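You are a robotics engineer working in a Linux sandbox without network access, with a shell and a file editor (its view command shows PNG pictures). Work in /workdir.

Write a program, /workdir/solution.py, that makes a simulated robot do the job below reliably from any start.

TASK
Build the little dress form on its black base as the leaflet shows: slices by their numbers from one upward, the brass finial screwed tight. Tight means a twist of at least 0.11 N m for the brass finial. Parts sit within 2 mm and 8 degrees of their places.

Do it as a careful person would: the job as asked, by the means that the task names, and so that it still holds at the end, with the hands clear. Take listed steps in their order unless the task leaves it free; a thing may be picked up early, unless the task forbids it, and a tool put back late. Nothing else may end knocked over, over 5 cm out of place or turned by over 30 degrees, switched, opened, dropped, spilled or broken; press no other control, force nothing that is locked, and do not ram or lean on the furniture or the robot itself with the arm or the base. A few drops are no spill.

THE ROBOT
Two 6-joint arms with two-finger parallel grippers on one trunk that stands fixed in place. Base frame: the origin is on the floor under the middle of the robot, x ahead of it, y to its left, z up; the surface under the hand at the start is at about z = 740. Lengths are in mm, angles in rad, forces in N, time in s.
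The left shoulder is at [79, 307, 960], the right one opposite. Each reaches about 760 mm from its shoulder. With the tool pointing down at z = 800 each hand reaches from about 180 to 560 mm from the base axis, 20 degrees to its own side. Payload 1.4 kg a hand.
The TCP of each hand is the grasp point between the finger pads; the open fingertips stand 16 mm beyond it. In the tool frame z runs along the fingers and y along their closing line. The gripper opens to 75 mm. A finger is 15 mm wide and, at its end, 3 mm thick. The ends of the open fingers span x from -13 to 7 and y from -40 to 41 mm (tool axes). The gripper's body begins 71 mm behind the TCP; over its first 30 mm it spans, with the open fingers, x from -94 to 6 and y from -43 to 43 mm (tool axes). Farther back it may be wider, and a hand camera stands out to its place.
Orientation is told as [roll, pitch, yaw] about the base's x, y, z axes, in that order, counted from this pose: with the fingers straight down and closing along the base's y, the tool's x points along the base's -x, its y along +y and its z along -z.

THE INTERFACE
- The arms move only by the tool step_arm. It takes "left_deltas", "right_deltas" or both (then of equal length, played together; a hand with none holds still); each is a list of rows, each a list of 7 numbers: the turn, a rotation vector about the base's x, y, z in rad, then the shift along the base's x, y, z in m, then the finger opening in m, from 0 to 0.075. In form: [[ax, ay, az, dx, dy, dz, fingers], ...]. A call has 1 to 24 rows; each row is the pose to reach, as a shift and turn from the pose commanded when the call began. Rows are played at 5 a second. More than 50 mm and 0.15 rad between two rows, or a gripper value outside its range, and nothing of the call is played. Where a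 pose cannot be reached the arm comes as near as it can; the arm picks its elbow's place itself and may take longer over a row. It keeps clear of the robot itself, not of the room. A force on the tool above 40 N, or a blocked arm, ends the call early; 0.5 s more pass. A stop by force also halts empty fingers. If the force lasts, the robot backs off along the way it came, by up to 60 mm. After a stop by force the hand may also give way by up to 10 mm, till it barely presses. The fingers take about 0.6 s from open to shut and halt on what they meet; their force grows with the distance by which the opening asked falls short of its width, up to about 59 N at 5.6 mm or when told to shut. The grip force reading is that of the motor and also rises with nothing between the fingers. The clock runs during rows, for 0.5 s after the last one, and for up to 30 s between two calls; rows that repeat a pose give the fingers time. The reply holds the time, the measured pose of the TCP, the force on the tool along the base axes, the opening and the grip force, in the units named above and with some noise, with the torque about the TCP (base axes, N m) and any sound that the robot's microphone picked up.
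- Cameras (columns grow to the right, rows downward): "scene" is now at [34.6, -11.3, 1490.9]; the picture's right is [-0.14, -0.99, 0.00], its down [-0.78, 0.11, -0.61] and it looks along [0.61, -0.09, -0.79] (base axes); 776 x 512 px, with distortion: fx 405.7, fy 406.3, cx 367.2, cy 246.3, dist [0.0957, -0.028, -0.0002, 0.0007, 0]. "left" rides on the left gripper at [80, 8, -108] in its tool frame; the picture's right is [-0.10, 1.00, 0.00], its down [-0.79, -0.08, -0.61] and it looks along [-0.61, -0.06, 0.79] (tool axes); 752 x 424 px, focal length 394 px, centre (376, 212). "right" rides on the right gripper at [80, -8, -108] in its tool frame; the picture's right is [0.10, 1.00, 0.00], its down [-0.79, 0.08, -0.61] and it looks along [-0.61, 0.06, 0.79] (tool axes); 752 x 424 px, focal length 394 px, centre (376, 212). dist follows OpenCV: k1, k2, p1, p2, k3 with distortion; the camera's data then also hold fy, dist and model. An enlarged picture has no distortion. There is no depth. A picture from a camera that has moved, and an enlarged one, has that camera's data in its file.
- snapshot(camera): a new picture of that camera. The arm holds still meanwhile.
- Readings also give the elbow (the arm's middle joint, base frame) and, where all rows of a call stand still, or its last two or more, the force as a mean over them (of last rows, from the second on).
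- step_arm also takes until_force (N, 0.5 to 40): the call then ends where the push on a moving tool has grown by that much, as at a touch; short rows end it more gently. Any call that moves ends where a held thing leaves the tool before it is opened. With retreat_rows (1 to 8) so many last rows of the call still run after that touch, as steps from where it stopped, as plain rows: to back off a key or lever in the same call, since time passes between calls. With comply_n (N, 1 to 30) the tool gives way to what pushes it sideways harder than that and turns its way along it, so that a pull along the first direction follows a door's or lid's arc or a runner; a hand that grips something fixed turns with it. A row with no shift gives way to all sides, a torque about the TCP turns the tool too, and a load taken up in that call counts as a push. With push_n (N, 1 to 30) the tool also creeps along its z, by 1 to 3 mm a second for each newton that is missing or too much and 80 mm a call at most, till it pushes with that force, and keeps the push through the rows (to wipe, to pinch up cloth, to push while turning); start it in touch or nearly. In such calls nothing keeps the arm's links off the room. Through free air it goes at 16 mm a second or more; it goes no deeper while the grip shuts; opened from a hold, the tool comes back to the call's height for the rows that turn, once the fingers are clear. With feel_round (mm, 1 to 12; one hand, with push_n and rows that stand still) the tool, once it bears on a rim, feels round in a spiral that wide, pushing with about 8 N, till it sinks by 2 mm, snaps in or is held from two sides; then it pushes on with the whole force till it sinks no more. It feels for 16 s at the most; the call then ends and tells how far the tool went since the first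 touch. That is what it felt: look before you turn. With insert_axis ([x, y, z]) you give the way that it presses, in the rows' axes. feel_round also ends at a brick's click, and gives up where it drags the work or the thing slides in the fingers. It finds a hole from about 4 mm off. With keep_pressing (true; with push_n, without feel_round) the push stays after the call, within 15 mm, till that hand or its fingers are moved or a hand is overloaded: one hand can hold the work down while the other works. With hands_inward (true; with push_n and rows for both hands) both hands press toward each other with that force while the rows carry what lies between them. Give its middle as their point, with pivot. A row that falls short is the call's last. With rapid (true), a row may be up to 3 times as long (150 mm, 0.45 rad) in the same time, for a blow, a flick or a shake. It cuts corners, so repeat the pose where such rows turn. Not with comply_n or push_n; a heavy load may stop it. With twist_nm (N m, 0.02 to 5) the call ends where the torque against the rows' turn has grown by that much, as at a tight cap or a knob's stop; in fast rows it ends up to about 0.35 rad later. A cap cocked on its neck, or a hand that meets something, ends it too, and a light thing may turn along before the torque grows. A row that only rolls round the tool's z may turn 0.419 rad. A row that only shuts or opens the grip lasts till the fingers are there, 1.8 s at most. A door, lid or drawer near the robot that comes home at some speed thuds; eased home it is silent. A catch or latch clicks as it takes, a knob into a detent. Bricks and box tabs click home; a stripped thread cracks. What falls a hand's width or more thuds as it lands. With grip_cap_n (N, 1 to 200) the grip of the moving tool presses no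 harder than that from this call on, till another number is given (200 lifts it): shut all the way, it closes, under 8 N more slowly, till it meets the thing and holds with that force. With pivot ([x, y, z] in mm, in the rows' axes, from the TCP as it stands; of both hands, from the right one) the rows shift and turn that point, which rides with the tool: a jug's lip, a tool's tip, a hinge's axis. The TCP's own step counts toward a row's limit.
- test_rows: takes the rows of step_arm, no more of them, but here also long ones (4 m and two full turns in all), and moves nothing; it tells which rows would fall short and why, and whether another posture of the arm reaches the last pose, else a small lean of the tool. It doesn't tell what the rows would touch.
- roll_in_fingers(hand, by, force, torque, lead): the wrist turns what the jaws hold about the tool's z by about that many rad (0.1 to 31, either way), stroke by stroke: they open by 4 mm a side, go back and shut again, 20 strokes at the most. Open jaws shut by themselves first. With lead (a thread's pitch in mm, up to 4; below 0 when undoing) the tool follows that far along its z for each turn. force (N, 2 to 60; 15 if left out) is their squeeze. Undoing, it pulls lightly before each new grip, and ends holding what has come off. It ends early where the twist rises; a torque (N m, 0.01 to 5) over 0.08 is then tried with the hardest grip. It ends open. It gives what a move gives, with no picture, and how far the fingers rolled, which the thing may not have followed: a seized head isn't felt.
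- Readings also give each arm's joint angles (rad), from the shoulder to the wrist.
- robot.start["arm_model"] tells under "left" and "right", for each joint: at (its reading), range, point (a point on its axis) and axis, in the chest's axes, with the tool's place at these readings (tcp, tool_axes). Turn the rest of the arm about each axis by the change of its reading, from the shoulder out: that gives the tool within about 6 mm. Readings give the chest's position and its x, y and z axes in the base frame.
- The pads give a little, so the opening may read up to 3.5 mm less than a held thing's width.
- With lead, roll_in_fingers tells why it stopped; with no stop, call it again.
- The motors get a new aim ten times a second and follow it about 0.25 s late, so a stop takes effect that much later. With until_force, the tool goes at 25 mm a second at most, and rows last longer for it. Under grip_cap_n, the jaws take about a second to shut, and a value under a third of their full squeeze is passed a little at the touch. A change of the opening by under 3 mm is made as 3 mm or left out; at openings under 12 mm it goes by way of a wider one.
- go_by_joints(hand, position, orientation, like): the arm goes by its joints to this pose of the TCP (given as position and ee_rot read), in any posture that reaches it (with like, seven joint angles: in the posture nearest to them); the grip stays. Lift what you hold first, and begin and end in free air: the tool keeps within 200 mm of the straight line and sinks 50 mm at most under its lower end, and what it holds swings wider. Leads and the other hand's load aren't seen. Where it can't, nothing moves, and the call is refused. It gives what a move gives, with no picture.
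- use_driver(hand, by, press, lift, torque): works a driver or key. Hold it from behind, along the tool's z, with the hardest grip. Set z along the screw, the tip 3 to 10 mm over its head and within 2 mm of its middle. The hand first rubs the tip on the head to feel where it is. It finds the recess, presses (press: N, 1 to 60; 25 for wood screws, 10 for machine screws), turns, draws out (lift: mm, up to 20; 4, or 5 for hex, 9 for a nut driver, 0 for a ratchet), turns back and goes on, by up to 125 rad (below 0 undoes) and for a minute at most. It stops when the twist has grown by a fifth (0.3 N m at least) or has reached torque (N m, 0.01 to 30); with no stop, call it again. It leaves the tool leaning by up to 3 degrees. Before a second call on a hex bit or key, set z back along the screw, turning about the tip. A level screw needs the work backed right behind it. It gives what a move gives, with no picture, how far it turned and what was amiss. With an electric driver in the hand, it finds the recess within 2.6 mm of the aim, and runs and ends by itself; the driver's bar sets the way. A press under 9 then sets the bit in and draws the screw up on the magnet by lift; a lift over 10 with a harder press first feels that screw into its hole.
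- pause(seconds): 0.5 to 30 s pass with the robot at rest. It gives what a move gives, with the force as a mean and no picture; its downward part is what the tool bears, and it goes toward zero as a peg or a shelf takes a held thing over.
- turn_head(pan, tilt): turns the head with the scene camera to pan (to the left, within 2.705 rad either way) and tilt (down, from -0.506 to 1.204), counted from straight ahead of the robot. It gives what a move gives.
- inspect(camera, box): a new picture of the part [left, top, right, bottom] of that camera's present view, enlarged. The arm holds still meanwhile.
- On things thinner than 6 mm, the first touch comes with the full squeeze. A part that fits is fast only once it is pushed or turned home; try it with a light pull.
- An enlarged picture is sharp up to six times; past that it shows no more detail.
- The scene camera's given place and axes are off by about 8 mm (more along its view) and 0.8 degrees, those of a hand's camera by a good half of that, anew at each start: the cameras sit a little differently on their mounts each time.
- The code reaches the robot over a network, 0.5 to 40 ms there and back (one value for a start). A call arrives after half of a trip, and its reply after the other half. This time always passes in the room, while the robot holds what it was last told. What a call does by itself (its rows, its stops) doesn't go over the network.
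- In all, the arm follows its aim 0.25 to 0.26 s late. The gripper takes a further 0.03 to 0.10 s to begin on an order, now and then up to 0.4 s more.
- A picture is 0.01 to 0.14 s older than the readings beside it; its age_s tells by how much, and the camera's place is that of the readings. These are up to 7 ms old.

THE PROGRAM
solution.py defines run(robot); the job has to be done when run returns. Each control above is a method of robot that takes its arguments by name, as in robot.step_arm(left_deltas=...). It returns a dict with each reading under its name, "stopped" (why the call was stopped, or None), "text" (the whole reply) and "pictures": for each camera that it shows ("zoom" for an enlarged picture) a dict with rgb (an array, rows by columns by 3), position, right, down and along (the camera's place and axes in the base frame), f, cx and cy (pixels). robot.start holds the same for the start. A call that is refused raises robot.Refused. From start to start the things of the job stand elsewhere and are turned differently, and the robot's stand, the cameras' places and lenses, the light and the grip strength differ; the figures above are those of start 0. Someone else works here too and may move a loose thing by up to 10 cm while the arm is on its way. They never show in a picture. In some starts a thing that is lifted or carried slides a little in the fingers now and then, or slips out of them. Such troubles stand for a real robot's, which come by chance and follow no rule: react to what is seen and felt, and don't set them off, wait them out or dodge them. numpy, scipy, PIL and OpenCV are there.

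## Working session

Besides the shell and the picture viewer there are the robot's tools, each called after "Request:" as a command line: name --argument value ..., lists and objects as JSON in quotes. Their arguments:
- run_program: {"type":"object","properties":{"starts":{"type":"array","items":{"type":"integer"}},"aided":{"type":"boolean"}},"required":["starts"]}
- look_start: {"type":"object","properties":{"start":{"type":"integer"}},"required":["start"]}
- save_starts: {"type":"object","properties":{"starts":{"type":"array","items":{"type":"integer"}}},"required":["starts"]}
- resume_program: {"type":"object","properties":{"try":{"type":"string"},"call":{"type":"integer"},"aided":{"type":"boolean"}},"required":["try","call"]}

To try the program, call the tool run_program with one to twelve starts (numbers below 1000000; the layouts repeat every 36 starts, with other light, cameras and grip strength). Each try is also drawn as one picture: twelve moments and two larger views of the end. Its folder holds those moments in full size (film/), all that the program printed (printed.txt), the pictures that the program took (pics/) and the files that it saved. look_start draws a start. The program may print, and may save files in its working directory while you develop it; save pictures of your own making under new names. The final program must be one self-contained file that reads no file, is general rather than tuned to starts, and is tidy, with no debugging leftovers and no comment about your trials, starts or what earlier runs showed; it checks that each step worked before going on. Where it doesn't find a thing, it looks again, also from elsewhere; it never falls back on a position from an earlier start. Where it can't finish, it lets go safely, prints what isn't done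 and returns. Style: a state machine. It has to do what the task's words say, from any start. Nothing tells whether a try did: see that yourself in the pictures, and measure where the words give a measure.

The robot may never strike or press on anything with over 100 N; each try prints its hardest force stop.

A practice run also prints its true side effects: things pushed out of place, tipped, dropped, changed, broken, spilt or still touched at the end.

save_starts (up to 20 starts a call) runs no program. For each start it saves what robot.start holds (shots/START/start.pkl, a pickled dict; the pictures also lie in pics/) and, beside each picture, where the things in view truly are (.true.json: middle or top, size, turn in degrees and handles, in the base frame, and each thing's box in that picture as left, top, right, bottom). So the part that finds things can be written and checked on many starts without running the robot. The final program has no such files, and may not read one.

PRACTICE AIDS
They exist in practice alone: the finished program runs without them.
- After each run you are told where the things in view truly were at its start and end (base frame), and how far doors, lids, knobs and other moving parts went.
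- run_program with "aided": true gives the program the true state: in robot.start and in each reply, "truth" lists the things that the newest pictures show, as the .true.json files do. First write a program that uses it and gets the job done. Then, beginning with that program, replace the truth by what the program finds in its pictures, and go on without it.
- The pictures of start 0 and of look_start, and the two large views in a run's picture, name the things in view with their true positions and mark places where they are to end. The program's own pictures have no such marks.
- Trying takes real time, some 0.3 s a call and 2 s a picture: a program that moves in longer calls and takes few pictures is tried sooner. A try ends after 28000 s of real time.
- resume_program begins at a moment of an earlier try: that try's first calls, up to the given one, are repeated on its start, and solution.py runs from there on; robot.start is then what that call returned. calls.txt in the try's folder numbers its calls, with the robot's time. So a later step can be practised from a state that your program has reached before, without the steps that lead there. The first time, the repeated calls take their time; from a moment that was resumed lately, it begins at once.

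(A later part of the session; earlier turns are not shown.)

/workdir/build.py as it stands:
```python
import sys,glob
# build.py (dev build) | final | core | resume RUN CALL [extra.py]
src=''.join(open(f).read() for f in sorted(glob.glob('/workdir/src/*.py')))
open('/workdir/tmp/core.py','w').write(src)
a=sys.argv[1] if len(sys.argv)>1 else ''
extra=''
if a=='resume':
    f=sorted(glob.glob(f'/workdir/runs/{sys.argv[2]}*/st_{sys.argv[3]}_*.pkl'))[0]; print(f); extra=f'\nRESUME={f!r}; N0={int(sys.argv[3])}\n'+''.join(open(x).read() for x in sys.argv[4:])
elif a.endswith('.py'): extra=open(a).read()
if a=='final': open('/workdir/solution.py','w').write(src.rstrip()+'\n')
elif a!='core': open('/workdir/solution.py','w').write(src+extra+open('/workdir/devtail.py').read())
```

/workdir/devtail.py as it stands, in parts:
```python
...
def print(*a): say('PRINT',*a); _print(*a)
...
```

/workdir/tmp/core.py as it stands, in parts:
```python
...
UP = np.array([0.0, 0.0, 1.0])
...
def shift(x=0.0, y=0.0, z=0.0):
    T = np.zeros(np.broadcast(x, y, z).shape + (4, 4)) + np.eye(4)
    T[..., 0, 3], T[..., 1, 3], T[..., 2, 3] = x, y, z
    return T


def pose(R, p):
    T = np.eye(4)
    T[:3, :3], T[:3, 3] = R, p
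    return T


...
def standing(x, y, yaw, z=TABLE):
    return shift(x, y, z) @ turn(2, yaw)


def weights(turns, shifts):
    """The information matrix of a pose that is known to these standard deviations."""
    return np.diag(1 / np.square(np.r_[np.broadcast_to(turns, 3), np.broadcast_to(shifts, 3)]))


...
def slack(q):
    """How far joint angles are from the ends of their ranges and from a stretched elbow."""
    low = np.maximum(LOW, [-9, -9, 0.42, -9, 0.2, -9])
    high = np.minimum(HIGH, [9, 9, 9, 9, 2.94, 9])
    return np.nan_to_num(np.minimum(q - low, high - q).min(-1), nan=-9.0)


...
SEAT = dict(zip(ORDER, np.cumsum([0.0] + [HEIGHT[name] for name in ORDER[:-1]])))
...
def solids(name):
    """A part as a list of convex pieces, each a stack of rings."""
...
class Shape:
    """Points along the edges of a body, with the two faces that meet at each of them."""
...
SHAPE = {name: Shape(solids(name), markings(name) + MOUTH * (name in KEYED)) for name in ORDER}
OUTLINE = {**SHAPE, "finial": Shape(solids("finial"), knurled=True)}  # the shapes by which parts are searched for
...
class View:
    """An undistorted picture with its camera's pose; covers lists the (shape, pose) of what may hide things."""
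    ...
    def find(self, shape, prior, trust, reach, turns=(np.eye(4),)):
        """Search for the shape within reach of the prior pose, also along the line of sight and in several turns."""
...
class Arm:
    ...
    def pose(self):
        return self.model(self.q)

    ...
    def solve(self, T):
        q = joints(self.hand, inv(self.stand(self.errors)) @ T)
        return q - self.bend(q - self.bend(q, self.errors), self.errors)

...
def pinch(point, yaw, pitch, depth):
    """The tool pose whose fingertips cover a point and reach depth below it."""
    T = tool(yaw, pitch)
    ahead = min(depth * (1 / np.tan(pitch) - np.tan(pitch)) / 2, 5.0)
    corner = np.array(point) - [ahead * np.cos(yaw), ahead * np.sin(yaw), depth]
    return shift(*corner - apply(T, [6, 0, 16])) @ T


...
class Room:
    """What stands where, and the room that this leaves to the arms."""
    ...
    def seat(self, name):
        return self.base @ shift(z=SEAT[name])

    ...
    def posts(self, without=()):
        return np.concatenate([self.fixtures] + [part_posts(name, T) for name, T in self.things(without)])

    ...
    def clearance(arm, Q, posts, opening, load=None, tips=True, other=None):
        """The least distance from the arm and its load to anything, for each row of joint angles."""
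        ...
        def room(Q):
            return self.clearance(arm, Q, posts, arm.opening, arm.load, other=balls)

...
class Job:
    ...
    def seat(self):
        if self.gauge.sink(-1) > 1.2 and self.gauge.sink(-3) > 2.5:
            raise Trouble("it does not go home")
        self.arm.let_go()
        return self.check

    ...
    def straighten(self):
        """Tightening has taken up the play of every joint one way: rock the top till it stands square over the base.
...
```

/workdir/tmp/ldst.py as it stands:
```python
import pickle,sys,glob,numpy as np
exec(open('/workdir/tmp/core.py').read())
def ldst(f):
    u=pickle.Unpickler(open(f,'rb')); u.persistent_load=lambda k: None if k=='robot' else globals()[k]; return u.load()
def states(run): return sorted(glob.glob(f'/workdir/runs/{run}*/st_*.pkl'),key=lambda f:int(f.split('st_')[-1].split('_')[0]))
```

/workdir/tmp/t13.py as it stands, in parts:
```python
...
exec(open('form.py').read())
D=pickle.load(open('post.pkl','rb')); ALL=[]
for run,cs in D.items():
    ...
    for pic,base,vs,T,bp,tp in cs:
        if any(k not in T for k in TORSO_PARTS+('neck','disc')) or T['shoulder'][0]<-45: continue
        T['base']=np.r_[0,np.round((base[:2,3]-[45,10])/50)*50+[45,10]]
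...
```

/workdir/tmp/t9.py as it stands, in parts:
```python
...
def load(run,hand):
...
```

```bash
cd /workdir && cat runs/041*/dev.txt | cut -c1-200 | head -90
```

```text
974|1|1426  measure 66 70 yaw 75 [ 440.3 -149.9 1030.9] tw -37 rise 0.66 neck[ 448 -138 1021] y-129 t0 finial[ 448 -138 1045] y61 t0
977|3|1428  posture 49 45 [3.2 2.1] -37.8 s5:46,62,-23 s7:46,62,-29 s9:48,62,-34 nk:48,62,-39 fl:48,62,151
979|4|1430 FORCE 15 hm -8 s5 -23 s9 -34 nk -39 fl 151 [3. 2.] t0
981|5|1434  measure 58 68 yaw -16 [ 438.7 -146.7 1030.7] tw -39 rise 0.71 neck[ 448 -138 1021] y-129 t0 finial[ 448 -138 1045] y61 t0
986|5|1442  grip 20.8 21.8 15 0.68
987|6|1442    R grip tool [ 0.6 -0.4  1.7] [ 0.6  0.2 -0.9] hm -8 s5 -23 s9 -34 nk -40 fl 151 [3. 3.] t0
989|7|1447    R 36 tool [-0.4  0.5 -0. ] [ 2.1 -2.5 -1. ] hm 5 s5 14 s9 27 nk 34 fl 224 [ 1. -3.] t1
991|8|1450    R -29 tool [0.4 0.1 0.8] [-0.1  2.  -1.2] hm -3 s5 -12 s9 -24 nk -31 fl 159 [ 0. -1.] t0
993|9|1454    R 23 tool [-0.4  0.5 -0.3] [ 1.2 -2.1 -1.1] hm 2 s5 2 s9 14 nk 20 fl 210 [ 0. -3.] t1
995|10|1456    R -17 tool [0.4 0.5 0.6] [-0.5  1.8 -1.3] hm 0 s5 -4 s9 -13 nk -19 fl 171 [-1. -1.] t0
997|11|1458    R 12 tool [-0.4  0.6  0.1] [ 0.5 -1.9 -1.3] hm 1 s5 -3 s9 3 nk 9 fl 200 [-1. -3.] t1
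999|12|1460    R -7 tool [0.2 0.7 0.7] [-0.8  1.2 -1.4] hm 0 s5 -3 s9 -3 nk -9 fl 181 [-1. -2.] t0
1001|13|1462    R 3 tool [0.  0.2 0.1] [ 0.7 -1.7 -0.7] hm 0 s5 -3 s9 -2 nk 0 fl 191 [ 0. -3.] t1
1003|14|1463    R 0 tool [0.5 0.5 0.4] [-0.2  0.4 -0.7] hm 0 s5 -3 s9 -2 nk -2 fl 188 [-1. -2.] t0
1005|15|1464    R open tool [0.3 0.5 0.1] [-0.2  0.3 -1.5] hm 0 s5 -3 s9 -2 nk -3 fl 187 [-1. -2.] t0
1007|16|1468  measure 62 79 yaw 75 [ 436.3 -153.9 1031. ] tw -16 rise 0.65 neck[ 444 -142 1021] y-93 t0 finial[ 444 -142 1045] y97 t0
1010|18|1469  posture 46 44 [-0.4 -2.2] -5.2 s5:43,58,-3 s7:43,58,-2 s9:43,58,-2 nk:44,58,-3 fl:44,58,187
1012|19|1470 FORCE 40 hm 0 s5 -3 s9 -2 nk -3 fl 187 [-1. -2.] t0
1014|20|1474  measure 55 57 yaw 15 [ 436.2 -151.8 1030. ] tw -3 rise 0.71 neck[ 444 -142 1021] y-93 t0 finial[ 444 -142 1045] y97 t0
1018|20|1481  grip 20.8 21.8 40 0.57
1019|21|1481    R grip tool [0.5 0.1 0.7] [ 0.2 -0.1  1.6] hm 0 s5 -3 s9 -2 nk -3 fl 187 [-2. -2.] t0
1021|22|1483    R 36 tool [-0.3  0.3 -0.2] [ 1.9 -1.3  2. ] hm 4 s5 15 s9 28 nk 35 fl 225 [ 0. -3.] t1
1023|23|1487    R -29 tool [ 0.7 -0.6  0.5] [0.3 1.5 1.7] hm -4 s5 -10 s9 -23 nk -30 fl 161 [-1. -1.] t0
1025|24|1490    R 23 tool [-0.1  0.1 -0.2] [ 2.7 -2.1  1.8] hm 2 s5 4 s9 15 nk 22 fl 212 [ 0. -4.] t1
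1027|25|1493    R -17 tool [0.5 0.  0.6] [-0.2  1.3  1.7] hm 0 s5 -2 s9 -11 nk -17 fl 173 [-2. -1.] t0
1029|26|1495    R 12 tool [ 0.2 -0.1 -0.1] [ 1.7 -1.9  1.5] hm 1 s5 -1 s9 5 nk 11 fl 201 [-1. -3.] t1
1031|27|1497    R -7 tool [0.4 0.1 0.5] [0.1 0.2 1.5] hm 0 s5 -2 s9 -2 nk -7 fl 183 [-2. -2.] t0
1033|28|1498    R 3 tool [ 0.5 -0.2  0.1] [ 1.6 -1.7  2.1] hm 0 s5 -2 s9 0 nk 2 fl 192 [-1. -3.] t0
1035|29|1499    R 0 tool [ 0.3 -0.   0.3] [ 0.7 -0.4  0.7] hm 0 s5 -2 s9 0 nk -1 fl 189 [-1. -3.] t0
1037|30|1500    R open tool [-0.2  1.2  0.1] [-0.9 -1.7 -5. ] hm 0 s5 -2 s9 0 nk -1 fl 190 [-2. -4.] t0
1039|31|1504  measure 64 64 yaw 75 [ 436.2 -154.7 1030.8] tw -2 rise 0.83 neck[ 443 -144 1021] y-91 t0 finial[ 443 -144 1045] y100 t0
1042|33|1506  posture 46 48 [-0.8 -3.4] 2.0 s5:43,58,-2 s7:43,57,-4 s9:43,57,0 nk:43,56,-1 fl:43,56,190
1044|34|1507 FORCE 15 hm 0 s5 -2 s9 0 nk -1 fl 190 [-2. -4.] t0
1046|35|1511  measure 58 71 yaw 16 [ 434.5 -152.8 1030.6] tw -2 rise 0.52 neck[ 443 -144 1021] y-91 t0 finial[ 443 -144 1045] y100 t0
1047|35|1513  grip 21.1 21.8 15 0.71
1048|36|1513    R grip tool [0.1 0.4 0.3] [ 0.7 -1.3  0.8] hm 0 s5 -2 s9 0 nk -1 fl 190 [-1. -4.] t0
1050|37|1516    R 36 tool [-0.2  0.3 -0.4] [ 2.7 -2.1  0.7] hm 6 s5 16 s9 29 nk 36 fl 226 [ 2. -2.] t0
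1052|38|1520    R -29 tool [ 0.3 -0.4  0.8] [-0.1  2.2  0.7] hm -6 s5 -10 s9 -22 nk -29 fl 162 [0. 0.] t1
1054|39|1523    R 23 tool [-0.2  0.3 -0.2] [ 1.7 -2.4  0.5] hm 2 s5 5 s9 16 nk 23 fl 213 [ 1. -2.] t0
1056|40|1525    R -17 tool [ 0.4 -0.1  0.6] [-0.7  1.4  0.5] hm -1 s5 -2 s9 -11 nk -17 fl 173 [-1. -1.] t1
1058|41|1527    R 12 tool [-0.1  0.2 -0.1] [ 0.2 -2.3  0.4] hm 0 s5 -1 s9 6 nk 12 fl 202 [-1. -3.] t0
1060|42|1529    R -7 tool [0.4 0.3 0.4] [-1.5  0.6  0.6] hm 0 s5 -1 s9 -1 nk -7 fl 183 [-2. -1.] t1
1062|43|1531    R 3 tool [0.1 0.1 0.3] [ 1.2 -1.5  1.1] hm 0 s5 -1 s9 0 nk 3 fl 193 [ 0. -1.] t0
1064|44|1532    R 0 tool [ 0.5 -0.1  0.3] [-0.2  0.2  1.2] hm 0 s5 -1 s9 0 nk 0 fl 190 [-1. -2.] t1
1066|45|1533    R open tool [0.5 0.1 0.3] [-0.1 -0.2  0.7] hm 0 s5 -1 s9 0 nk 0 fl 190 [-1. -1.] t0
1068|46|1537  measure 63 71 yaw 75 [ 436.5 -152.8 1030.9] tw -2 rise 0.62 neck[ 444 -141 1021] y-90 t0 finial[ 444 -141 1045] y100 t0
1071|48|1538  posture 43 44 [-0.2 -2. ] -5.2 s5:43,59,-1 s7:43,58,0 s9:43,58,0 nk:44,59,0 fl:44,59,190
1073|49|1540 FORCE 40 hm 0 s5 -1 s9 0 nk 0 fl 190 [-1. -1.] t0
1075|50|1543  measure 55 63 yaw 18 [ 435.1 -150.5 1030.6] tw -2 rise 0.46 neck[ 444 -141 1021] y-90 t0 finial[ 444 -141 1045] y100 t0
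1081|50|1552  grip 20.8 21.8 40 0.63
1082|51|1552    R grip tool [1.1 0.5 0.8] [-0.3 -0.5  1. ] hm 0 s5 -1 s9 0 nk 0 fl 190 [-1.  0.] t0
1084|52|1554    R 36 tool [ 0.   0.1 -0.4] [ 1.9 -2.7  1.1] hm 6 s5 16 s9 28 nk 35 fl 225 [ 1. -2.] t1
1086|53|1558    R -29 tool [ 0.4 -0.1  0.7] [-0.1  2.7  1.2] hm -5 s5 -11 s9 -23 nk -30 fl 160 [0. 0.] t1
1088|54|1562    R 23 tool [-0.1  0.4 -0.4] [ 0.7 -2.2  1. ] hm 2 s5 4 s9 15 nk 21 fl 212 [ 0. -2.] t1
1090|55|1564    R -17 tool [ 0.5 -0.2  0.5] [-0.8  1.8  0.8] hm 0 s5 -5 s9 -12 nk -18 fl 172 [-1.  0.] t1
1092|56|1566    R 12 tool [-0.1  0.2 -0.2] [ 1.3 -1.6  0.9] hm 1 s5 -3 s9 4 nk 11 fl 201 [ 1. -2.] t1
1094|57|1568    R -7 tool [ 0.5 -0.   0.5] [-0.5  0.6  0.8] hm 1 s5 -3 s9 -2 nk -8 fl 182 [-1. -1.] t1
1096|58|1570    R 3 tool [ 0.  -0.2  0. ] [ 1.8 -1.2  1.6] hm 1 s5 -3 s9 -1 nk 2 fl 192 [ 1. -1.] t1
1098|59|1570    R 0 tool [0.4 0.1 0.3] [-0.8 -0.8  1.3] hm 1 s5 -3 s9 -1 nk -1 fl 189 [-1. -2.] t1
1100|60|1572    R open tool [0.5 0.1 0.3] [-0.2 -1.2  1.1] hm 1 s5 -3 s9 -1 nk -1 fl 189 [ 0. -2.] t0
1100|60|1572 real 547 cpu 8
```

```bash
cd /workdir && for s in 1 2 8; do echo "=== $s"; sed -n '/-- straighten/,$p' runs/040_start$s/dev.txt | grep -v ' measure' | cut -c1-190 | head -40; done
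```

```text
=== 1
996|386|1436 -- straighten
1001|389|1441  posture 52 46 [2.7 1.5] -37.3 s5:96,12,-24 s7:96,12,-30 s9:98,12,-35 nk:98,12,-40 fl:98,12,127
1006|390|1451  grip 20.8 21.8 15 0.71
1010|390|1469  turn False yaw 35 [7.0, 2.2, 1.8] [-0.08, 0.09, 0.13]
1016|393|1475  posture 51 45 [ 0.8 -0.6] -0.2 s5:94,11,-5 s7:95,11,-4 s9:95,10,-4 nk:95,10,-4 fl:95,10,162
1031|395|1496  grip 20.5 21.8 15 0.62
1032|395|1500  turn False yaw 32 [2.2, 0.2, 0.1] [0.06, -0.07, 0.14]
1045|401|1512  posture 51 45 [ 1.6 -0.8] -13.0 s5:94,10,-5 s7:95,10,-5 s9:95,10,-8 nk:96,10,-9 fl:96,10,158
1046|401|1514 PRINT finial: it has come loose
1046|401|1514 -- recover
1048|401|1516 -- engage
1057|405|1534 -- screw
1057|405|1534 -- tighten
1066|406|1545 TEXT right hand out of reach, approached as far as the arm can: row 1 (row 1: the arm can't take that pose from this posture; short by 12.0 mm and 0.017 rad)
1067|406|1546 PRINT finial: right hand out of reach, approached as far as the arm can: row 1 (row 1: the arm can't take that pose from this posture; short by 12.0 mm and 0.017 rad)
1067|406|1546 -- recover
1068|406|1548 -- engage
1078|410|1567 -- screw
1078|410|1567 -- tighten
1081|411|1571  grip 21.1 21.8 30 0.76
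1088|412|1592  grip 20.2 21.8 30 0.79
1089|412|1597  turn True yaw 46 [-2.0, -1.9, 0.7] [0.01, -0.02, 0.08]
1091|414|1597  posture 55 48 [0.9 2.5] -61.0 s5:95,12,-35 s7:96,12,-46 s9:96,12,-55 nk:96,13,-66 fl:95,13,100
1093|414|1601 -- straighten
1098|417|1605  posture 53 45 [2.2 0.3] -34.0 s5:96,11,-23 s7:96,11,-28 s9:97,12,-34 nk:97,11,-36 fl:97,11,130
1116|419|1631  grip 20.5 21.8 15 0.73
1120|419|1650  turn False yaw 33 [8.1, 4.3, 3.3] [-0.13, 0.14, 0.13]
1126|422|1657  posture 52 45 [ 1.2 -2.2] -4.1 s5:95,10,-6 s7:95,10,-4 s9:95,10,-6 nk:96,9,-6 fl:96,9,160
1138|423|1675  grip 20.5 21.8 15 0.78
1142|423|1692  turn False yaw 31 [-7.9, -7.4, -0.2] [0.11, -0.1, 0.14]
1148|426|1698  posture 52 49 [0.6 0.3] -9.3 s5:95,10,-8 s7:96,10,-11 s9:96,12,-11 nk:95,11,-10 fl:95,11,156
1154|427|1709  grip 21.1 21.8 15 0.62
1158|427|1726  turn False yaw 31 [-7.6, -6.0, -4.6] [0.09, -0.09, 0.13]
1164|430|1733  posture 52 50 [-1.6 -0.5] -11.8 s5:94,10,-10 s7:93,10,-11 s9:93,11,-10 nk:93,10,-8 fl:93,10,158
1165|430|1735 PRINT finial: it has come loose
1165|430|1735 -- recover
1167|430|1737 -- engage
1177|434|1756 -- screw
1177|434|1756 -- tighten
1180|435|1759  grip 21.1 21.8 30 0.77
=== 2
1201|441|1799 -- straighten
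1206|444|1802  posture 50 48 [1.6 0.4] -36.7 s5:96,11,-22 s7:96,11,-28 s9:98,12,-33 nk:97,12,-33 fl:97,12,198
1215|445|1818  grip 20.8 21.8 15 0.65
1219|445|1836  turn False yaw 36 [8.9, 3.9, 4.0] [-0.08, 0.09, 0.13]
1225|448|1842  posture 48 44 [-1.7 -3.2] 4.4 s5:93,9,0 s7:94,8,3 s9:94,8,5 nk:93,8,4 fl:93,8,235
1237|449|1860  grip 20.6 21.8 15 0.73
1240|449|1876  turn False yaw 32 [-0.2, -2.4, -5.6] [0.06, -0.08, 0.11]
1246|452|1882  posture 48 49 [-2.3  0.5] -0.3 s5:93,11,-2 s7:94,10,0 s9:93,11,0 nk:93,12,1 fl:93,12,231
1257|453|1899  grip 20.6 21.8 15 0.67
1260|453|1915  turn False yaw 32 [0.4, -1.5, -4.9] [0.07, -0.12, 0.14]
1266|456|1921  posture 48 51 [ 1.  -0.6] 0.1 s5:94,10,0 s7:95,10,2 s9:96,11,0 nk:96,11,0 fl:96,11,230
1273|457|1933  grip 20.6 21.8 15 0.65
1274|457|1937  turn False yaw 33 [8.9, 4.9, 5.1] [-0.13, 0.13, 0.13]
1289|463|1952  posture 48 46 [-1.  -1.5] -0.2 s5:94,10,0 s7:95,10,1 s9:95,10,2 nk:94,10,2 fl:94,10,233
1295|464|1963  grip 20.6 21.8 15 0.73
1296|464|1967  turn False yaw 33 [8.0, 4.8, 3.2] [-0.06, 0.09, 0.12]
1311|470|1982  posture 47 48 [-1.9 -1.8] -1.2 s5:94,10,0 s7:94,10,0 s9:94,10,1 nk:93,10,1 fl:93,10,231
1317|471|1992  grip 20.6 21.8 15 0.7
1320|471|2008  turn False yaw 32 [0.9, -0.7, 0.1] [0.07, -0.11, 0.14]
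1326|474|2014  posture 49 51 [0.5 0.6] 1.7 s5:94,11,1 s7:94,12,1 s9:95,12,2 nk:96,12,1 fl:96,12,231
1327|474|2015 -- finish
1332|476|2024  posture 51 48 [0.6 0.6] 2.0 s5:94,11,1 s7:94,12,1 s9:95,12,2 nk:96,12,1 fl:96,12,231
1332|476|2024 PRINT Built, with the finial tight; the top stands 0.9 mm and 2 degrees off.
1332|476|2024 real 3466 cpu 210
=== 8
956|404|1406 -- straighten
961|407|1408  posture 48 47 [2.3 3.6] -35.2 s5:46,11,-23 s7:46,12,-28 s9:48,12,-34 nk:47,13,-37 fl:47,13,179
967|408|1419  grip 21.4 21.8 15 0.67
971|408|1437  turn False yaw 28 [6.7, 2.0, 2.9] [-0.11, 0.15, 0.14]
977|411|1443  posture 42 51 [-0.9 -1.7] -2.7 s5:43,8,-3 s7:44,8,-2 s9:44,9,-2 nk:44,8,-2 fl:44,8,213
983|412|1453  grip 21.1 21.8 15 0.72
986|412|1469  turn False yaw 25 [-3.3, -4.1, -0.5] [0.05, -0.12, 0.14]
992|415|1475  posture 47 50 [-1.8  0.4] 0.7 s5:43,8,-1 s7:43,9,-3 s9:43,9,0 nk:44,9,0 fl:44,9,215
997|416|1484  grip 21.1 21.8 15 0.71
1000|416|1500  turn False yaw 25 [-3.6, -5.1, 0.3] [0.07, -0.13, 0.16]
1006|419|1506  posture 47 53 [-0.5  1.5] 1.1 s5:44,10,0 s7:44,10,-1 s9:44,10,0 nk:45,10,-1 fl:45,10,214
1010|420|1513  grip 21.4 21.8 15 0.75
1011|420|1517  turn False yaw 26 [1.1, -0.7, 0.0] [0.07, -0.16, 0.12]
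1026|426|1531  posture 48 52 [-2.6  1. ] -1.5 s5:44,10,0 s7:43,10,-1 s9:43,9,-2 nk:43,10,-1 fl:43,10,214
1036|427|1547  grip 21.1 21.8 15 0.62
1039|427|1563  turn False yaw 25 [-4.6, -4.1, -0.4] [0.05, -0.16, 0.12]
1045|430|1569  posture 47 49 [ 0.3 -1. ] 4.3 s5:44,8,3 s7:45,7,5 s9:45,8,3 nk:46,8,2 fl:46,8,217
1046|430|1570 -- finish
1052|432|1582  posture 45 52 [ 0.3 -2.1] 4.0 s5:44,8,3 s7:45,7,5 s9:45,8,3 nk:46,8,2 fl:46,8,217
1052|432|1582 PRINT Built, with the finial tight; the top stands 2.2 mm and 4 degrees off.
1052|432|1582 real 2876 cpu 203
```

```bash
cd /workdir && python3 build.py core && cd tmp && cat > t14.py <<'E'
from ldst import *
np.set_printoptions(precision=1,suppress=True,linewidth=220)
D=pickle.load(open('post.pkl','rb'))
def up(name,ref): return [p+UP*(SEAT[name]-SEAT[ref]) for p in solids(name)]
CROWN=Shape(up('neck','finial')[:1]+up('disc','finial'))
DISC=Shape(up('disc','finial'))
ALL={}
for run,cs in D.items():
    E={k:[] for k in ('top','crown','disc','fin')};Q={k:[] for k in E}
    for pic,base,vs,T,bp,tp in cs:
        if any(k not in T for k in ('shoulder','neck','disc')) or T['shoulder'][0]<-45: continue
        b=np.round((base[:2,3]-[45,10])/50)*50+[45,10]
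        views=[View(dict(rgb=r,f=f,cx=c[0]+.5,cy=c[1]+.5),cam) for r,f,c,cam in vs]
        true=(T['neck'][1:]+T['disc'][1:]+T.get('finial',T['disc'])[1:])/3-b
        v=views[1]; room=Room(); room.base=base; seat=room.seat('finial'); at=pose(seat[:3,:3],[*tp[:2,3],seat[2,3]])
        v.covers=[(SHAPE['finial'],at)]
        trust=weights([0.002,0.002,0.01],[3,3,0.05])
        E['top'].append((tp-bp)[:2,3]-true)
        for k,s in (('crown',CROWN),('disc',DISC)):
            f=v.find(s,at,trust,3); E[k].append((f.pose-bp)[:2,3]-true); Q[k].append(f.quality)
        v.covers=[]
        f=v.find(OUTLINE['finial'],shift(z=0.5)@at,trust,3); E['fin'].append((f.pose-bp)[:2,3]-true); Q['fin'].append(f.quality)
    print(run,len(E['top']),b,*['%s %s%s q%.2f'%(k,np.mean(E[k],0),np.std(E[k],0),np.mean(Q[k] or 0)) for k in E])
    for k in E: ALL.setdefault(k,[]).extend(E[k])
for k in ALL: print(k,np.mean(ALL[k],0).round(2).tolist(),np.std(ALL[k],0).round(2).tolist(),np.abs(ALL[k]).max(0))
E
python3 t14.py; python3 t13.py
```

```text
040_start2 8 [495.  10.] top [-0.2 -1.2][0.3 0.1] q0.00 crown [-0.1 -1.2][0.3 0.1] q0.66 disc [-0.  -1.2][0.3 0.1] q0.87 fin [-0.4 -0.3][0.2 0.1] q0.62
040_start5 4 [495. -90.] top [-0.3 -0.4][0.1 0.1] q0.00 crown [-0.3 -0.4][0.1 0.1] q0.66 disc [-0.3 -0.4][0.1 0.1] q0.88 fin [-0.4  0.2][0.1 0.1] q0.78
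040_start6 8 [ 495. -140.] top [ 0.5 -0.3][0.3 0.1] q0.00 crown [ 0.6 -0.4][0.2 0.1] q0.61 disc [ 0.6 -0.5][0.2 0.1] q0.80 fin [ 0.5 -0.1][0.3 0.1] q0.78
040_start7 8 [395. -90.] top [ 0.2 -0.5][0.4 0.4] q0.00 crown [ 0.3 -0.6][0.2 0.2] q0.67 disc [ 0.3 -0.6][0.2 0.2] q0.90 fin [-0. -0.][0.1 0.2] q0.65
040_start8 7 [445. -90.] top [-0.2  0.7][0.3 0.6] q0.00 crown [-0.2  0.8][0.3 0.6] q0.61 disc [-0.2  0.8][0.3 0.6] q0.78 fin [0.2 0.5][0.2 0.6] q0.71
040_start11 13 [ 445. -140.] top [0.4 0.3][0.4 0.2] q0.00 crown [0.6 0.2][0.2 0.2] q0.61 disc [0.6 0.2][0.2 0.2] q0.77 fin [-0.2  0.5][0.1 0.2] q0.79
040_start1 18 [495.  10.] top [ 0.3 -0.6][0.3 0.1] q0.00 crown [ 0.5 -0.5][0.2 0.1] q0.67 disc [ 0.5 -0.6][0.2 0.1] q0.91 fin [-0.5  0.1][0.2 0.3] q0.60
040_start9 6 [ 445. -190.] top [-0.6 -0.3][0.3 0.2] q0.00 crown [-0.6 -0.4][0.3 0.2] q0.74 disc [-0.5 -0.4][0.3 0.2] q0.94 fin [-0.7  0.1][0.3 0.2] q0.80
039_start0 4 [ 495. -140.] top [0.1 0.4][0.  0.2] q0.00 crown [0.5 0.3][0.1 0.1] q0.54 disc [0.5 0.3][0.2 0.1] q0.66 fin [1.1 0.3][0.7 0.1] q0.43
039_start4 10 [395. 160.] top [-1.2 -1.5][3.5 1.9] q0.00 crown [-1.3 -1.5][4.  2.1] q0.47 disc [-1.4 -1.6][4.  2.1] q0.55 fin [-3.  -0.8][4.2 1.9] q0.23
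039_start10 6 [445.  10.] top [-0.2  0.2][0.2 0.3] q0.00 crown [-0.1  0.3][0.1 0.2] q0.48 disc [-0.1  0.3][0.1 0.2] q0.58 fin [ 0.8 -0.1][0.3 0.2] q0.44
top [-0.04, -0.36] [1.29, 0.92] [11.7  7.1]
crown [0.07, -0.39] [1.46, 0.96] [13.3  7.8]
disc [0.06, -0.4] [1.47, 0.97] [13.3  7.8]
fin [-0.4, 0.03] [1.75, 0.77] [14.7  6.4]
040_start2 7 tw [ 1.7  0.8 -0.2  0.2  0.2 -3.5] sd 0.9 max 5.0 x [ 0.2 -0.2 -1.6 -0.1] y [-0.1 -0.5 -0.5 -1.2] sd [0.2 0.3]
      wedge [1.  0.5 0.4 2. ] true [1.3 0.9 1.8 2.4] tw [ 1.1 -0.6  0.2 -4.2]
040_start5 3 tw [ 3.   1.5  1.7  0.3  0.5 -2.6] sd 0.1 max 3.1 x [ 0.1 -0.5 -2.  -0.1] y [ 1.   0.6  0.2 -0.5] sd [0.1 0.1]
      wedge [1.  0.9 0.4 2.9] true [1.3 0.9 1.8 2.3] tw [ 1.3 -1.3  1.  -0.6]
040_start6 6 tw [-0.8 -1.6  1.4  0.4  0.5 -0.4] sd 0.4 max 2.3 x [ 0.7 -0.1 -1.1  0.4] y [-1.   0.3  0.7 -0.2] sd [0.2 0.2]
      wedge [1.2 1.2 0.5 2.6] true [1.3 1.9 1.8 2.3] tw [-1.4 -0.4 -0.1 -2.1]
      wedge [1.2 1.1 0.5 2.5] true [1.3 1.9 1.8 2.4] tw [-1.3 -1.5 -0.5 -2.7]
040_start7 6 tw [ 0.2 -1.6  0.2 -0.5  0.4 -2.5] sd 0.7 max 4.9 x [ 0.3  0.2 -1.4  0.3] y [-0.9 -0.   0.3 -0.7] sd [0.3 0.4]
      wedge [1.3 1.  0.4 2.5] true [1.3 1.9 1.8 2.3] tw [ 1.7 -0.7 -0.2 -3.3]
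      wedge [1.2 1.  0.2 2.5] true [1.3 1.9 1.8 2.4] tw [ 1.1 -1.4 -0.6 -2.7]
040_start8 6 tw [-1.3 -1.8 -0.2 -0.7  0.2  0.3] sd 0.5 max 2.4 x [ 0.2 -0.1 -1.3 -0.2] y [-0.6  0.5  0.8  0.6] sd [0.3 0.7]
      wedge [1.3 2.1 0.4 3.7] true [1.3 0.9 1.8 2.3] tw [1.8 0.1 0.6 2.2]
040_start11 10 tw [-0.9 -2.   0.8 -0.1  0.4  0. ] sd 0.4 max 2.6 x [ 0.2  0.1 -1.3  0.5] y [-0.4  1.1  1.1  0.3] sd [0.3 0.2]
      wedge [1.3 2.1 0.5 3. ] true [1.3 1.9 1.8 2.3] tw [ 1.3  0.3 -0.8  0.2]
      wedge [1.3 1.6 0.5 2.6] true [1.3 0.9 1.8 1.3] tw [ 1.3  0.1 -0.7 -0.9]
040_start1 14 tw [ 2.3  0.7 -0.1  0.6  0.2 -2. ] sd 1.0 max 4.0 x [ 0.2 -0.1 -1.5  0.5] y [ 0.2 -0.5 -0.2 -0.6] sd [0.3 0.5]
      wedge [1.1 0.6 0.5 2.6] true [1.3 1.9 1.8 2.2] tw [ 1.3 -0.9  1.5 -2.2]
      wedge [1.2 1.1 0.3 2.2] true [1.3 0.9 1.8 1.3] tw [ 2.1  1.4  0.9 -4.6]
040_start9 5 tw [ 0.2 -1.8  1.  -2.5 -0.7 -1.8] sd 0.4 max 3.1 x [-0.2 -0.6 -1.7 -0.5] y [-0.7  0.7 -0.3 -0.3] sd [0.1 0.2]
      wedge [ 0.7  1.2 -0.2  2.6] true [1.3 1.9 1.8 2.3] tw [-1.4 -0.8 -0.6 -3.2]
039_start0 2 tw [-0.8 -2.2  1.3 -0.4  0.4  0.5] sd 0.1 max 2.3 x [ 0.7  0.1 -1.2  0.2] y [-0.3  0.8  1.   0.6] sd [0.  0.1]
      wedge [1.3 2.2 0.6 3.2] true [1.3 1.9 1.8 2.4] tw [ 1.3  0.3 -0.4  0.6]
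      wedge [1.3 2.2 0.6 3.3] true [1.3 1.9 1.8 2.4] tw [-1.9  0.3 -0.4  0.6]
   398 slice 3 q 0.13
039_start4 7 tw [ 2.   1.5 -1.1  1.9  0.9 -0.1] sd 0.8 max 3.1 x [-0.1  0.3 -1.4 -0. ] y [-0.1 -1.3 -0.9 -0.9] sd [0.3 0.3]
      wedge [1.2 0.5 0.2 2.1] true [1.3 1.9 1.8 2.4] tw [-1.3  0.4  2.3 -0.7]
      wedge [1.3 0.5 0.3 2.1] true [1.3 1.9 1.8 2.4] tw [-1.1  0.8  2.2 -2.4]
039_start10 4 tw [ 0.9 -0.8 -0.8  0.2  0.1  1.3] sd 0.7 max 2.8 x [ 0.2 -0.2 -1.3  0. ] y [-0.3 -0.3  0.1  0.1] sd [0.1 0.4]
      wedge [0.9 0.2 0.3 2.1] true [1.3 0.9 1.8 1.3] tw [ 1.8 -1.1  0.8  1.5]
      wedge [0.9 0.2 0.2 2.1] true [1.3 0.9 1.8 1.3] tw [ 1.9 -1.   0.8  0.4]
```

```bash
cd /workdir && grep -n "TEXT" runs/040_start*/dev.txt | cut -c1-260 | head -20; grep -n -B3 "jaws shut" runs/040_start*/dev.txt | cut -c1-200; grep -n -A12 "^def slack\|^LOW\|^def pinch" src/*.py | cut -c1-170 | head -60
```

```text
runs/040_start1/dev.txt:349:992|384|1433 TEXT stopped in row 21 (right hand): the torque grew by the amount asked; the commanded pose is now the measured one
runs/040_start1/dev.txt:379:1066|406|1545 TEXT right hand out of reach, approached as far as the arm can: row 1 (row 1: the arm can't take that pose from this posture; short by 12.0 mm and 0.017 rad)
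runs/040_start1/dev.txt:393:1089|412|1597 TEXT stopped in row 11 (right hand): the torque grew by the amount asked; the commanded pose is now the measured one
runs/040_start1/dev.txt:427:1194|436|1789 TEXT right hand out of reach, approached as far as the arm can: row 1 (row 1: the arm can't take that pose from this posture; short by 19.0 mm and 0.087 rad)
runs/040_start1/dev.txt:431:1197|436|1794 TEXT right hand out of reach, approached as far as the arm can: row 2 (row 2: the arm can't take that pose from this posture; short by 9.0 mm and 0.035 rad)
runs/040_start1/dev.txt:454:1233|446|1858 TEXT stopped in row 12 (right hand): the torque grew by the amount asked; the commanded pose is now the measured one
runs/040_start1/dev.txt:489:1315|471|2003 TEXT stopped in row 22 (right hand): the torque grew by the amount asked; the commanded pose is now the measured one
runs/040_start1/dev.txt:494:1329|474|2024 TEXT stopped in row 9 (right hand): the torque grew by the amount asked; the commanded pose is now the measured one
runs/040_start1/dev.txt:498:1342|477|2040 TEXT right hand out of reach, approached as far as the arm can: row 2 (row 2: the arm can't take that pose from this posture; short by 10.0 mm and 0.035 rad)
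runs/040_start1/dev.txt:510:1360|482|2074 TEXT stopped in row 13 (right hand): the torque grew by the amount asked; the commanded pose is now the measured one
runs/040_start11/dev.txt:346:950|383|1392 TEXT stopped in row 19 (right hand): the torque grew by the amount asked; the commanded pose is now the measured one
runs/040_start11/dev.txt:351:959|386|1405 TEXT stopped in row 9 (right hand): the torque grew by the amount asked; the commanded pose is now the measured one
runs/040_start11/dev.txt:356:968|389|1420 TEXT stopped in row 13 (right hand): the torque grew by the amount asked; the commanded pose is now the measured one
runs/040_start11/dev.txt:400:1088|420|1657 TEXT stopped in row 12 (right hand): the torque grew by the amount asked; the commanded pose is now the measured one
runs/040_start11/dev.txt:427:1147|438|1770 TEXT stopped in row 21 (right hand): the torque grew by the amount asked; the commanded pose is now the measured one
runs/040_start11/dev.txt:432:1162|441|1791 TEXT stopped in row 10 (right hand): the torque grew by the amount asked; the commanded pose is now the measured one
runs/040_start11/dev.txt:437:1174|444|1814 TEXT stopped in row 18 (right hand): the held thing left the tool; the commanded pose is now the measured one
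runs/040_start11/dev.txt:450:1192|449|1845 TEXT stopped in row 14 (right hand): the torque grew by the amount asked; the commanded pose is now the measured one
runs/040_start2/dev.txt:415:1197|439|1795 TEXT stopped in row 13 (right hand): the torque grew by the amount asked; the commanded pose is now the measured one
runs/040_start5/dev.txt:394:1015|420|1476 TEXT stopped in row 19 (right hand): the torque grew by the amount asked; the commanded pose is now the measured one
runs/040_start1/dev.txt-440-1208|440|1816 -- tighten
runs/040_start1/dev.txt-441-1210|441|1817  measure 64 79 yaw 87 [ 493.2   20.1 1031.9] tw -24 rise 0.82 neck[ 496   12 1021] y-116 t0 finial[ 497   12 1045] y50 t0
runs/040_start1/dev.txt-442-1214|441|1823  x grip
runs/040_start1/dev.txt:443:1214|441|1823 PRINT finial: the jaws shut to 30.1 mm on something 21.8 mm wide
--
runs/040_start2/dev.txt-369-1042|416|1491  grip 20.6 21.8 12 0.49
runs/040_start2/dev.txt-370-1048|417|1505  measure 73 52 yaw 90 [ 488.3   21.5 1030.7] tw -31 rise 4.10 neck[ 497   13 1021] y-123 t0 finial[ 497   13 1048] y92 t0
runs/040_start2/dev.txt-371-1049|417|1507  x grip
runs/040_start2/dev.txt:372:1049|417|1507 PRINT finial: the jaws shut to 30.2 mm on something 21.8 mm wide
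--
runs/040_start2/dev.txt-396-1137|430|1682  grip 21.3 21.8 12 0.48
runs/040_start2/dev.txt-397-1143|431|1696  measure 69 49 yaw 90 [ 487.6   21.7 1031. ] tw -32 rise 1.57 neck[ 496   12 1021] y-123 t0 finial[ 496   12 1045] y-40 t0
runs/040_start2/dev.txt-398-1147|431|1702  x grip
runs/040_start2/dev.txt:399:1147|431|1702 PRINT finial: the jaws shut to 30.1 mm on something 21.8 mm wide
src/a_geometry.py:100:LOW = np.array([-2.583, -1.535, 0.035, -1.535, 0.035, -2.059])
src/a_geometry.py-101-HIGH = np.array([3.019, 2.059, 3.054, 1.535, 3.106, 2.059])
src/a_geometry.py-102-DOWN = np.diag([-1.0, 1.0, -1.0, 1.0])
src/a_geometry.py-103-WRIST_TO_TCP = np.array([-44.0, 0.0, -166.34])
src/a_geometry.py-104-JOINT_AXES = (2, 1, 1, 1, 0, 2)
src/a_geometry.py-105-
src/a_geometry.py-106-
src/a_geometry.py-107-def shoulder(hand):
src/a_geometry.py-108-    return np.array([60.0, -300.0 * SIDE[hand], 960.0])
src/a_geometry.py-109-
src/a_geometry.py-110-
src/a_geometry.py-111-def tool(yaw, pitch):
src/a_geometry.py-112-    """A tool orientation with level jaws; with pitch the fingers point ahead and the camera sinks."""
--
src/a_geometry.py:156:def slack(q):
src/a_geometry.py-157-    """How far joint angles are from the ends of their ranges and from a stretched elbow."""
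src/a_geometry.py-158-    low = np.maximum(LOW, [-9, -9, 0.42, -9, 0.2, -9])
src/a_geometry.py-159-    high = np.minimum(HIGH, [9, 9, 9, 9, 2.94, 9])
src/a_geometry.py-160-    return np.nan_to_num(np.minimum(q - low, high - q).min(-1), nan=-9.0)
src/a_geometry.py-161-
src/a_geometry.py-162-
--
src/e_plan.py:37:def pinch(point, yaw, pitch, depth):
src/e_plan.py-38-    """The tool pose whose fingertips cover a point and reach depth below it."""
src/e_plan.py-39-    T = tool(yaw, pitch)
src/e_plan.py-40-    ahead = min(depth * (1 / np.tan(pitch) - np.tan(pitch)) / 2, 5.0)
src/e_plan.py-41-    corner = np.array(point) - [ahead * np.cos(yaw), ahead * np.sin(yaw), depth]
src/e_plan.py-42-    return shift(*corner - apply(T, [6, 0, 16])) @ T
src/e_plan.py-43-
src/e_plan.py-44-
src/e_plan.py-45-def grips(name):
src/e_plan.py-46-    """Keyed parts are taken by the peg, face to face or slanted face to far corner; round ones by their wall."""
src/e_plan.py-47-    spare = 11.0 if name == "stem" else 18.0
src/e_plan.py-48-    if name == "finial":
src/e_plan.py-49-        holds = [(-0.5, yaw, 21.8, pitch) for yaw in (0, np.pi) for pitch in (-0.42, -0.22, 0.0, 0.22, 0.45, 0.7)]
```

```bash
cd /workdir && cat src/a_geometry.py | sed -n 75,162p
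```

```text
def gap(T, origin):
    """The nudge that takes origin to T."""
    return np.r_[Rotation.from_matrix(T[:3, :3] @ origin[:3, :3].T).as_rotvec(), T[:3, 3] - origin[:3, 3]]


def heading(T):
    return np.arctan2(T[1, 0], T[0, 0])


def lean(T):
    return np.arccos(np.clip(T[2, 2], -1, 1))


def standing(x, y, yaw, z=TABLE):
    return shift(x, y, z) @ turn(2, yaw)


def weights(turns, shifts):
    """The information matrix of a pose that is known to these standard deviations."""
    return np.diag(1 / np.square(np.r_[np.broadcast_to(turns, 3), np.broadcast_to(shifts, 3)]))


# ---------------------------------------------------------------- kinematics

SIDE = {"right": 1, "left": -1}
LOW = np.array([-2.583, -1.535, 0.035, -1.535, 0.035, -2.059])
HIGH = np.array([3.019, 2.059, 3.054, 1.535, 3.106, 2.059])
DOWN = np.diag([-1.0, 1.0, -1.0, 1.0])
WRIST_TO_TCP = np.array([-44.0, 0.0, -166.34])
JOINT_AXES = (2, 1, 1, 1, 0, 2)


def shoulder(hand):
    return np.array([60.0, -300.0 * SIDE[hand], 960.0])


def tool(yaw, pitch):
    """A tool orientation with level jaws; with pitch the fingers point ahead and the camera sinks."""
    return turn(2, yaw) @ turn(1, -np.asarray(pitch)) @ DOWN


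def chain(hand, q):
    """The frames of the six joints and of the TCP."""
    s, half = SIDE[hand], np.pi / 2
    angles = (s * q[..., 0], q[..., 1], q[..., 2] - half, q[..., 3] - half, s * (half - q[..., 4]), -s * q[..., 5])
    links = (shoulder(hand), (20, 0, 0), (0, 0, 264), (245, 0, 60), (0, 0, -74), (0, 0, 0))
    frames = []
    for axis, angle, link in zip(JOINT_AXES, angles, links):
        step = turn(axis, angle)
        step[..., :3, 3] = link
        frames.append(frames[-1] @ step if frames else step)
    return frames + [frames[-1] @ shift(*WRIST_TO_TCP) @ DOWN]


def jacobian(hand, frames, point):
    """Turn and shift of a point that rides with the tool, for each joint."""
    s = SIDE[hand]
    axes = np.stack([f[..., :3, a] * sign for f, a, sign in zip(frames, JOINT_AXES, (s, 1, 1, 1, -s, -s))], -2)
    origins = np.stack([f[..., :3, 3] for f in frames[:6]], -2)
    return np.concatenate([axes, np.cross(axes, point[..., None, :] - origins)], -1).swapaxes(-1, -2)


def joints(hand, T):
    """Joint angles for TCP poses, elbow up; NaN where a pose is out of reach."""
    s, upper, fore = SIDE[hand], 264.0, np.hypot(245, 60)
    W = (T @ DOWN)[..., :3, :3]
    wrist = T[..., :3, 3] - W @ WRIST_TO_TCP - shoulder(hand)
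    azimuth = np.arctan2(wrist[..., 1], wrist[..., 0])
    M = turn(2, -azimuth)[..., :3, :3] @ W
    pitch = np.arctan2(M[..., 0, 2], M[..., 2, 2])
    r = norm(wrist[..., :2]) - 20 + 74 * np.sin(pitch)
    z = wrist[..., 2] + 74 * np.cos(pitch)
    d = np.hypot(r, z)
    cosine = np.where(d < upper + fore - 1, (upper ** 2 + d ** 2 - fore ** 2) / (2 * upper * d), np.nan)
    lift = np.arctan2(r, z) - np.arccos(np.clip(cosine, -1, 1))
    slope = np.arctan2(60, 245) - np.arctan2(z - upper * np.cos(lift), r - upper * np.sin(lift))
    return np.stack([s * azimuth, lift, slope - lift + np.pi / 2, pitch - slope + np.pi / 2,
                     np.pi / 2 + s * np.arcsin(np.clip(M[..., 1, 2], -1, 1)),
                     -s * np.arctan2(M[..., 1, 0], M[..., 1, 1])], -1)


def slack(q):
    """How far joint angles are from the ends of their ranges and from a stretched elbow."""
    low = np.maximum(LOW, [-9, -9, 0.42, -9, 0.2, -9])
    high = np.minimum(HIGH, [9, 9, 9, 9, 2.94, 9])
    return np.nan_to_num(np.minimum(q - low, high - q).min(-1), nan=-9.0)
```

```bash
cd /workdir && grep -n -B4 -A4 "held thing left" runs/040_start11/dev.txt | cut -c1-200; grep -h -B3 "at its end" runs/040_start7/dev.txt | cut -c1-260; cd tmp; cat > t15.py <<'E'
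from ldst import *
np.set_printoptions(precision=2,suppress=True,linewidth=220)
import core
job=ldst(sorted(glob.glob('/workdir/runs/040_start2/st_*straighten.pkl'))[0])
for a in job.arms: a.errors=np.zeros(16)
room=job.room
for pitch in (55,62):
  for x in (395,445,495):
    out=[]
    for y in (-190,-140,-90,-40,10):
        room.base=standing(x,y,-np.pi/2); arm=job.arms[0]
        yaws=np.radians(np.arange(-120,121,3))
        T=np.array([shift(*room.seat('finial')[:3,3]+3*UP)@pinch((0,0,9.0),yaw,np.radians(pitch),5.0) for yaw in yaws])
        Q=arm.solve(T); Qb=arm.solve(T@shift(z=-42))
        ok=(slack(Q)>0.14)&(room.clearance(arm,Q,room.posts(),42,tips=False)>3)
        def rng(ok):
            runs=ndimage.label(ok)[0]; w=yaws[runs==np.bincount(runs,runs>0).argmax()]; return '%d..%d'%(np.degrees(w[0]).round(),np.degrees(w[-1]).round())
        out.append('%s|%s|%s'%(rng(ok),rng(ok&(Q[:,2]>0.85)),rng(ok&(Q[:,2]>0.85)&(slack(Qb)>0.08))))
    print(pitch,x,out)
E
python3 t15.py
```

```text
433-1162|441|1791  turn True yaw -8 [3.4, 2.9, 2.8] [-0.03, -0.01, 0.1]
434-1164|443|1791  x posture 51 21
435-1168|444|1798  measure 65 71 yaw 75 [ 440.1 -151.1 1031. ] tw -37 rise 0.47 neck[ 448 -138 1021] y-130 t0 finial[ 448 -138 1045] y60 t0
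436-1173|444|1806  grip 21.1 21.8 30 0.71
437:1174|444|1814 TEXT stopped in row 18 (right hand): the held thing left the tool; the commanded pose is now the measured one
438-1175|444|1815  x turn
439:1175|444|1815 PRINT finial: stopped in row 18 (right hand): the held thing left the tool; the commanded pose is now the measured one
440-1175|444|1815 -- recover
441-1177|444|1817 -- engage
442-1179|445|1821  measure 70 74 yaw 21 [ 437.5 -148.  1030.9] tw -14 rise 0.37 neck[ 447 -138 1021] y-104 t0 finial[ 447 -138 1045] y86 t0
443-1182|446|1824  measure 55 60 yaw 21 [ 438.5 -147.2 1030.4] tw -13 rise 0.57 neck[ 447 -138 1021] y-104 t0 finial[ 447 -138 1045] y86 t0
976|392|1459  measure 68 78 yaw 86 [ 392.5  -92.2 1031.4] tw -1 rise 0.78 neck[ 395  -89 1021] y-93 t0 finial[ 395  -89 1045] y123 t0
979|394|1461  posture 44 43 [0.9 0.5] -0.6 s5:95,11,-2 s7:96,11,-2 s9:96,11,-3 nk:95,11,-3 fl:95,11,213
980|394|1462 -- finish
982|394|1466 TEXT right hand out of reach, approached as far as the arm can: row 5 (row 5: joint 4 at its end (1 is at the shoulder); short by 6.0 mm and 0.0 rad)
983|394|1467 PRINT finial: right hand out of reach, approached as far as the arm can: row 5 (row 5: joint 4 at its end (1 is at the shoulder); short by 6.0 mm and 0.0 rad)
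55 395 ['-48..84|-48..84|-39..75', '-39..90|-39..90|-33..84', '-33..99|-33..99|-27..93', '-27..102|-27..102|-21..99', '-21..108|-21..108|-15..102']
55 445 ['-51..81|-51..81|-45..75', '-42..87|-42..87|-36..84', '-36..93|-36..93|-30..87', '-30..99|-30..99|-24..93', '-21..99|-18..96|-18..96']
55 495 ['-51..78|-51..78|-45..75', '-42..84|-42..84|-39..78', '-36..87|-36..87|-33..84', '-30..90|-24..87|-24..87', '-18..90|-12..84|-12..84']
62 395 ['-48..84|-48..84|-39..78', '-39..93|-39..93|-33..84', '-33..99|-33..99|-30..93', '-30..105|-30..105|-24..99', '-24..108|-24..108|-18..105']
62 445 ['-51..81|-51..81|-45..78', '-45..90|-45..90|-39..84', '-39..96|-39..96|-33..90', '-33..99|-33..99|-27..96', '-24..102|-24..102|-21..99']
62 495 ['-51..81|-51..81|-48..75', '-45..87|-45..87|-42..81', '-39..90|-39..90|-36..87', '-33..93|-30..90|-30..90', '-24..96|-18..90|-18..90']
```

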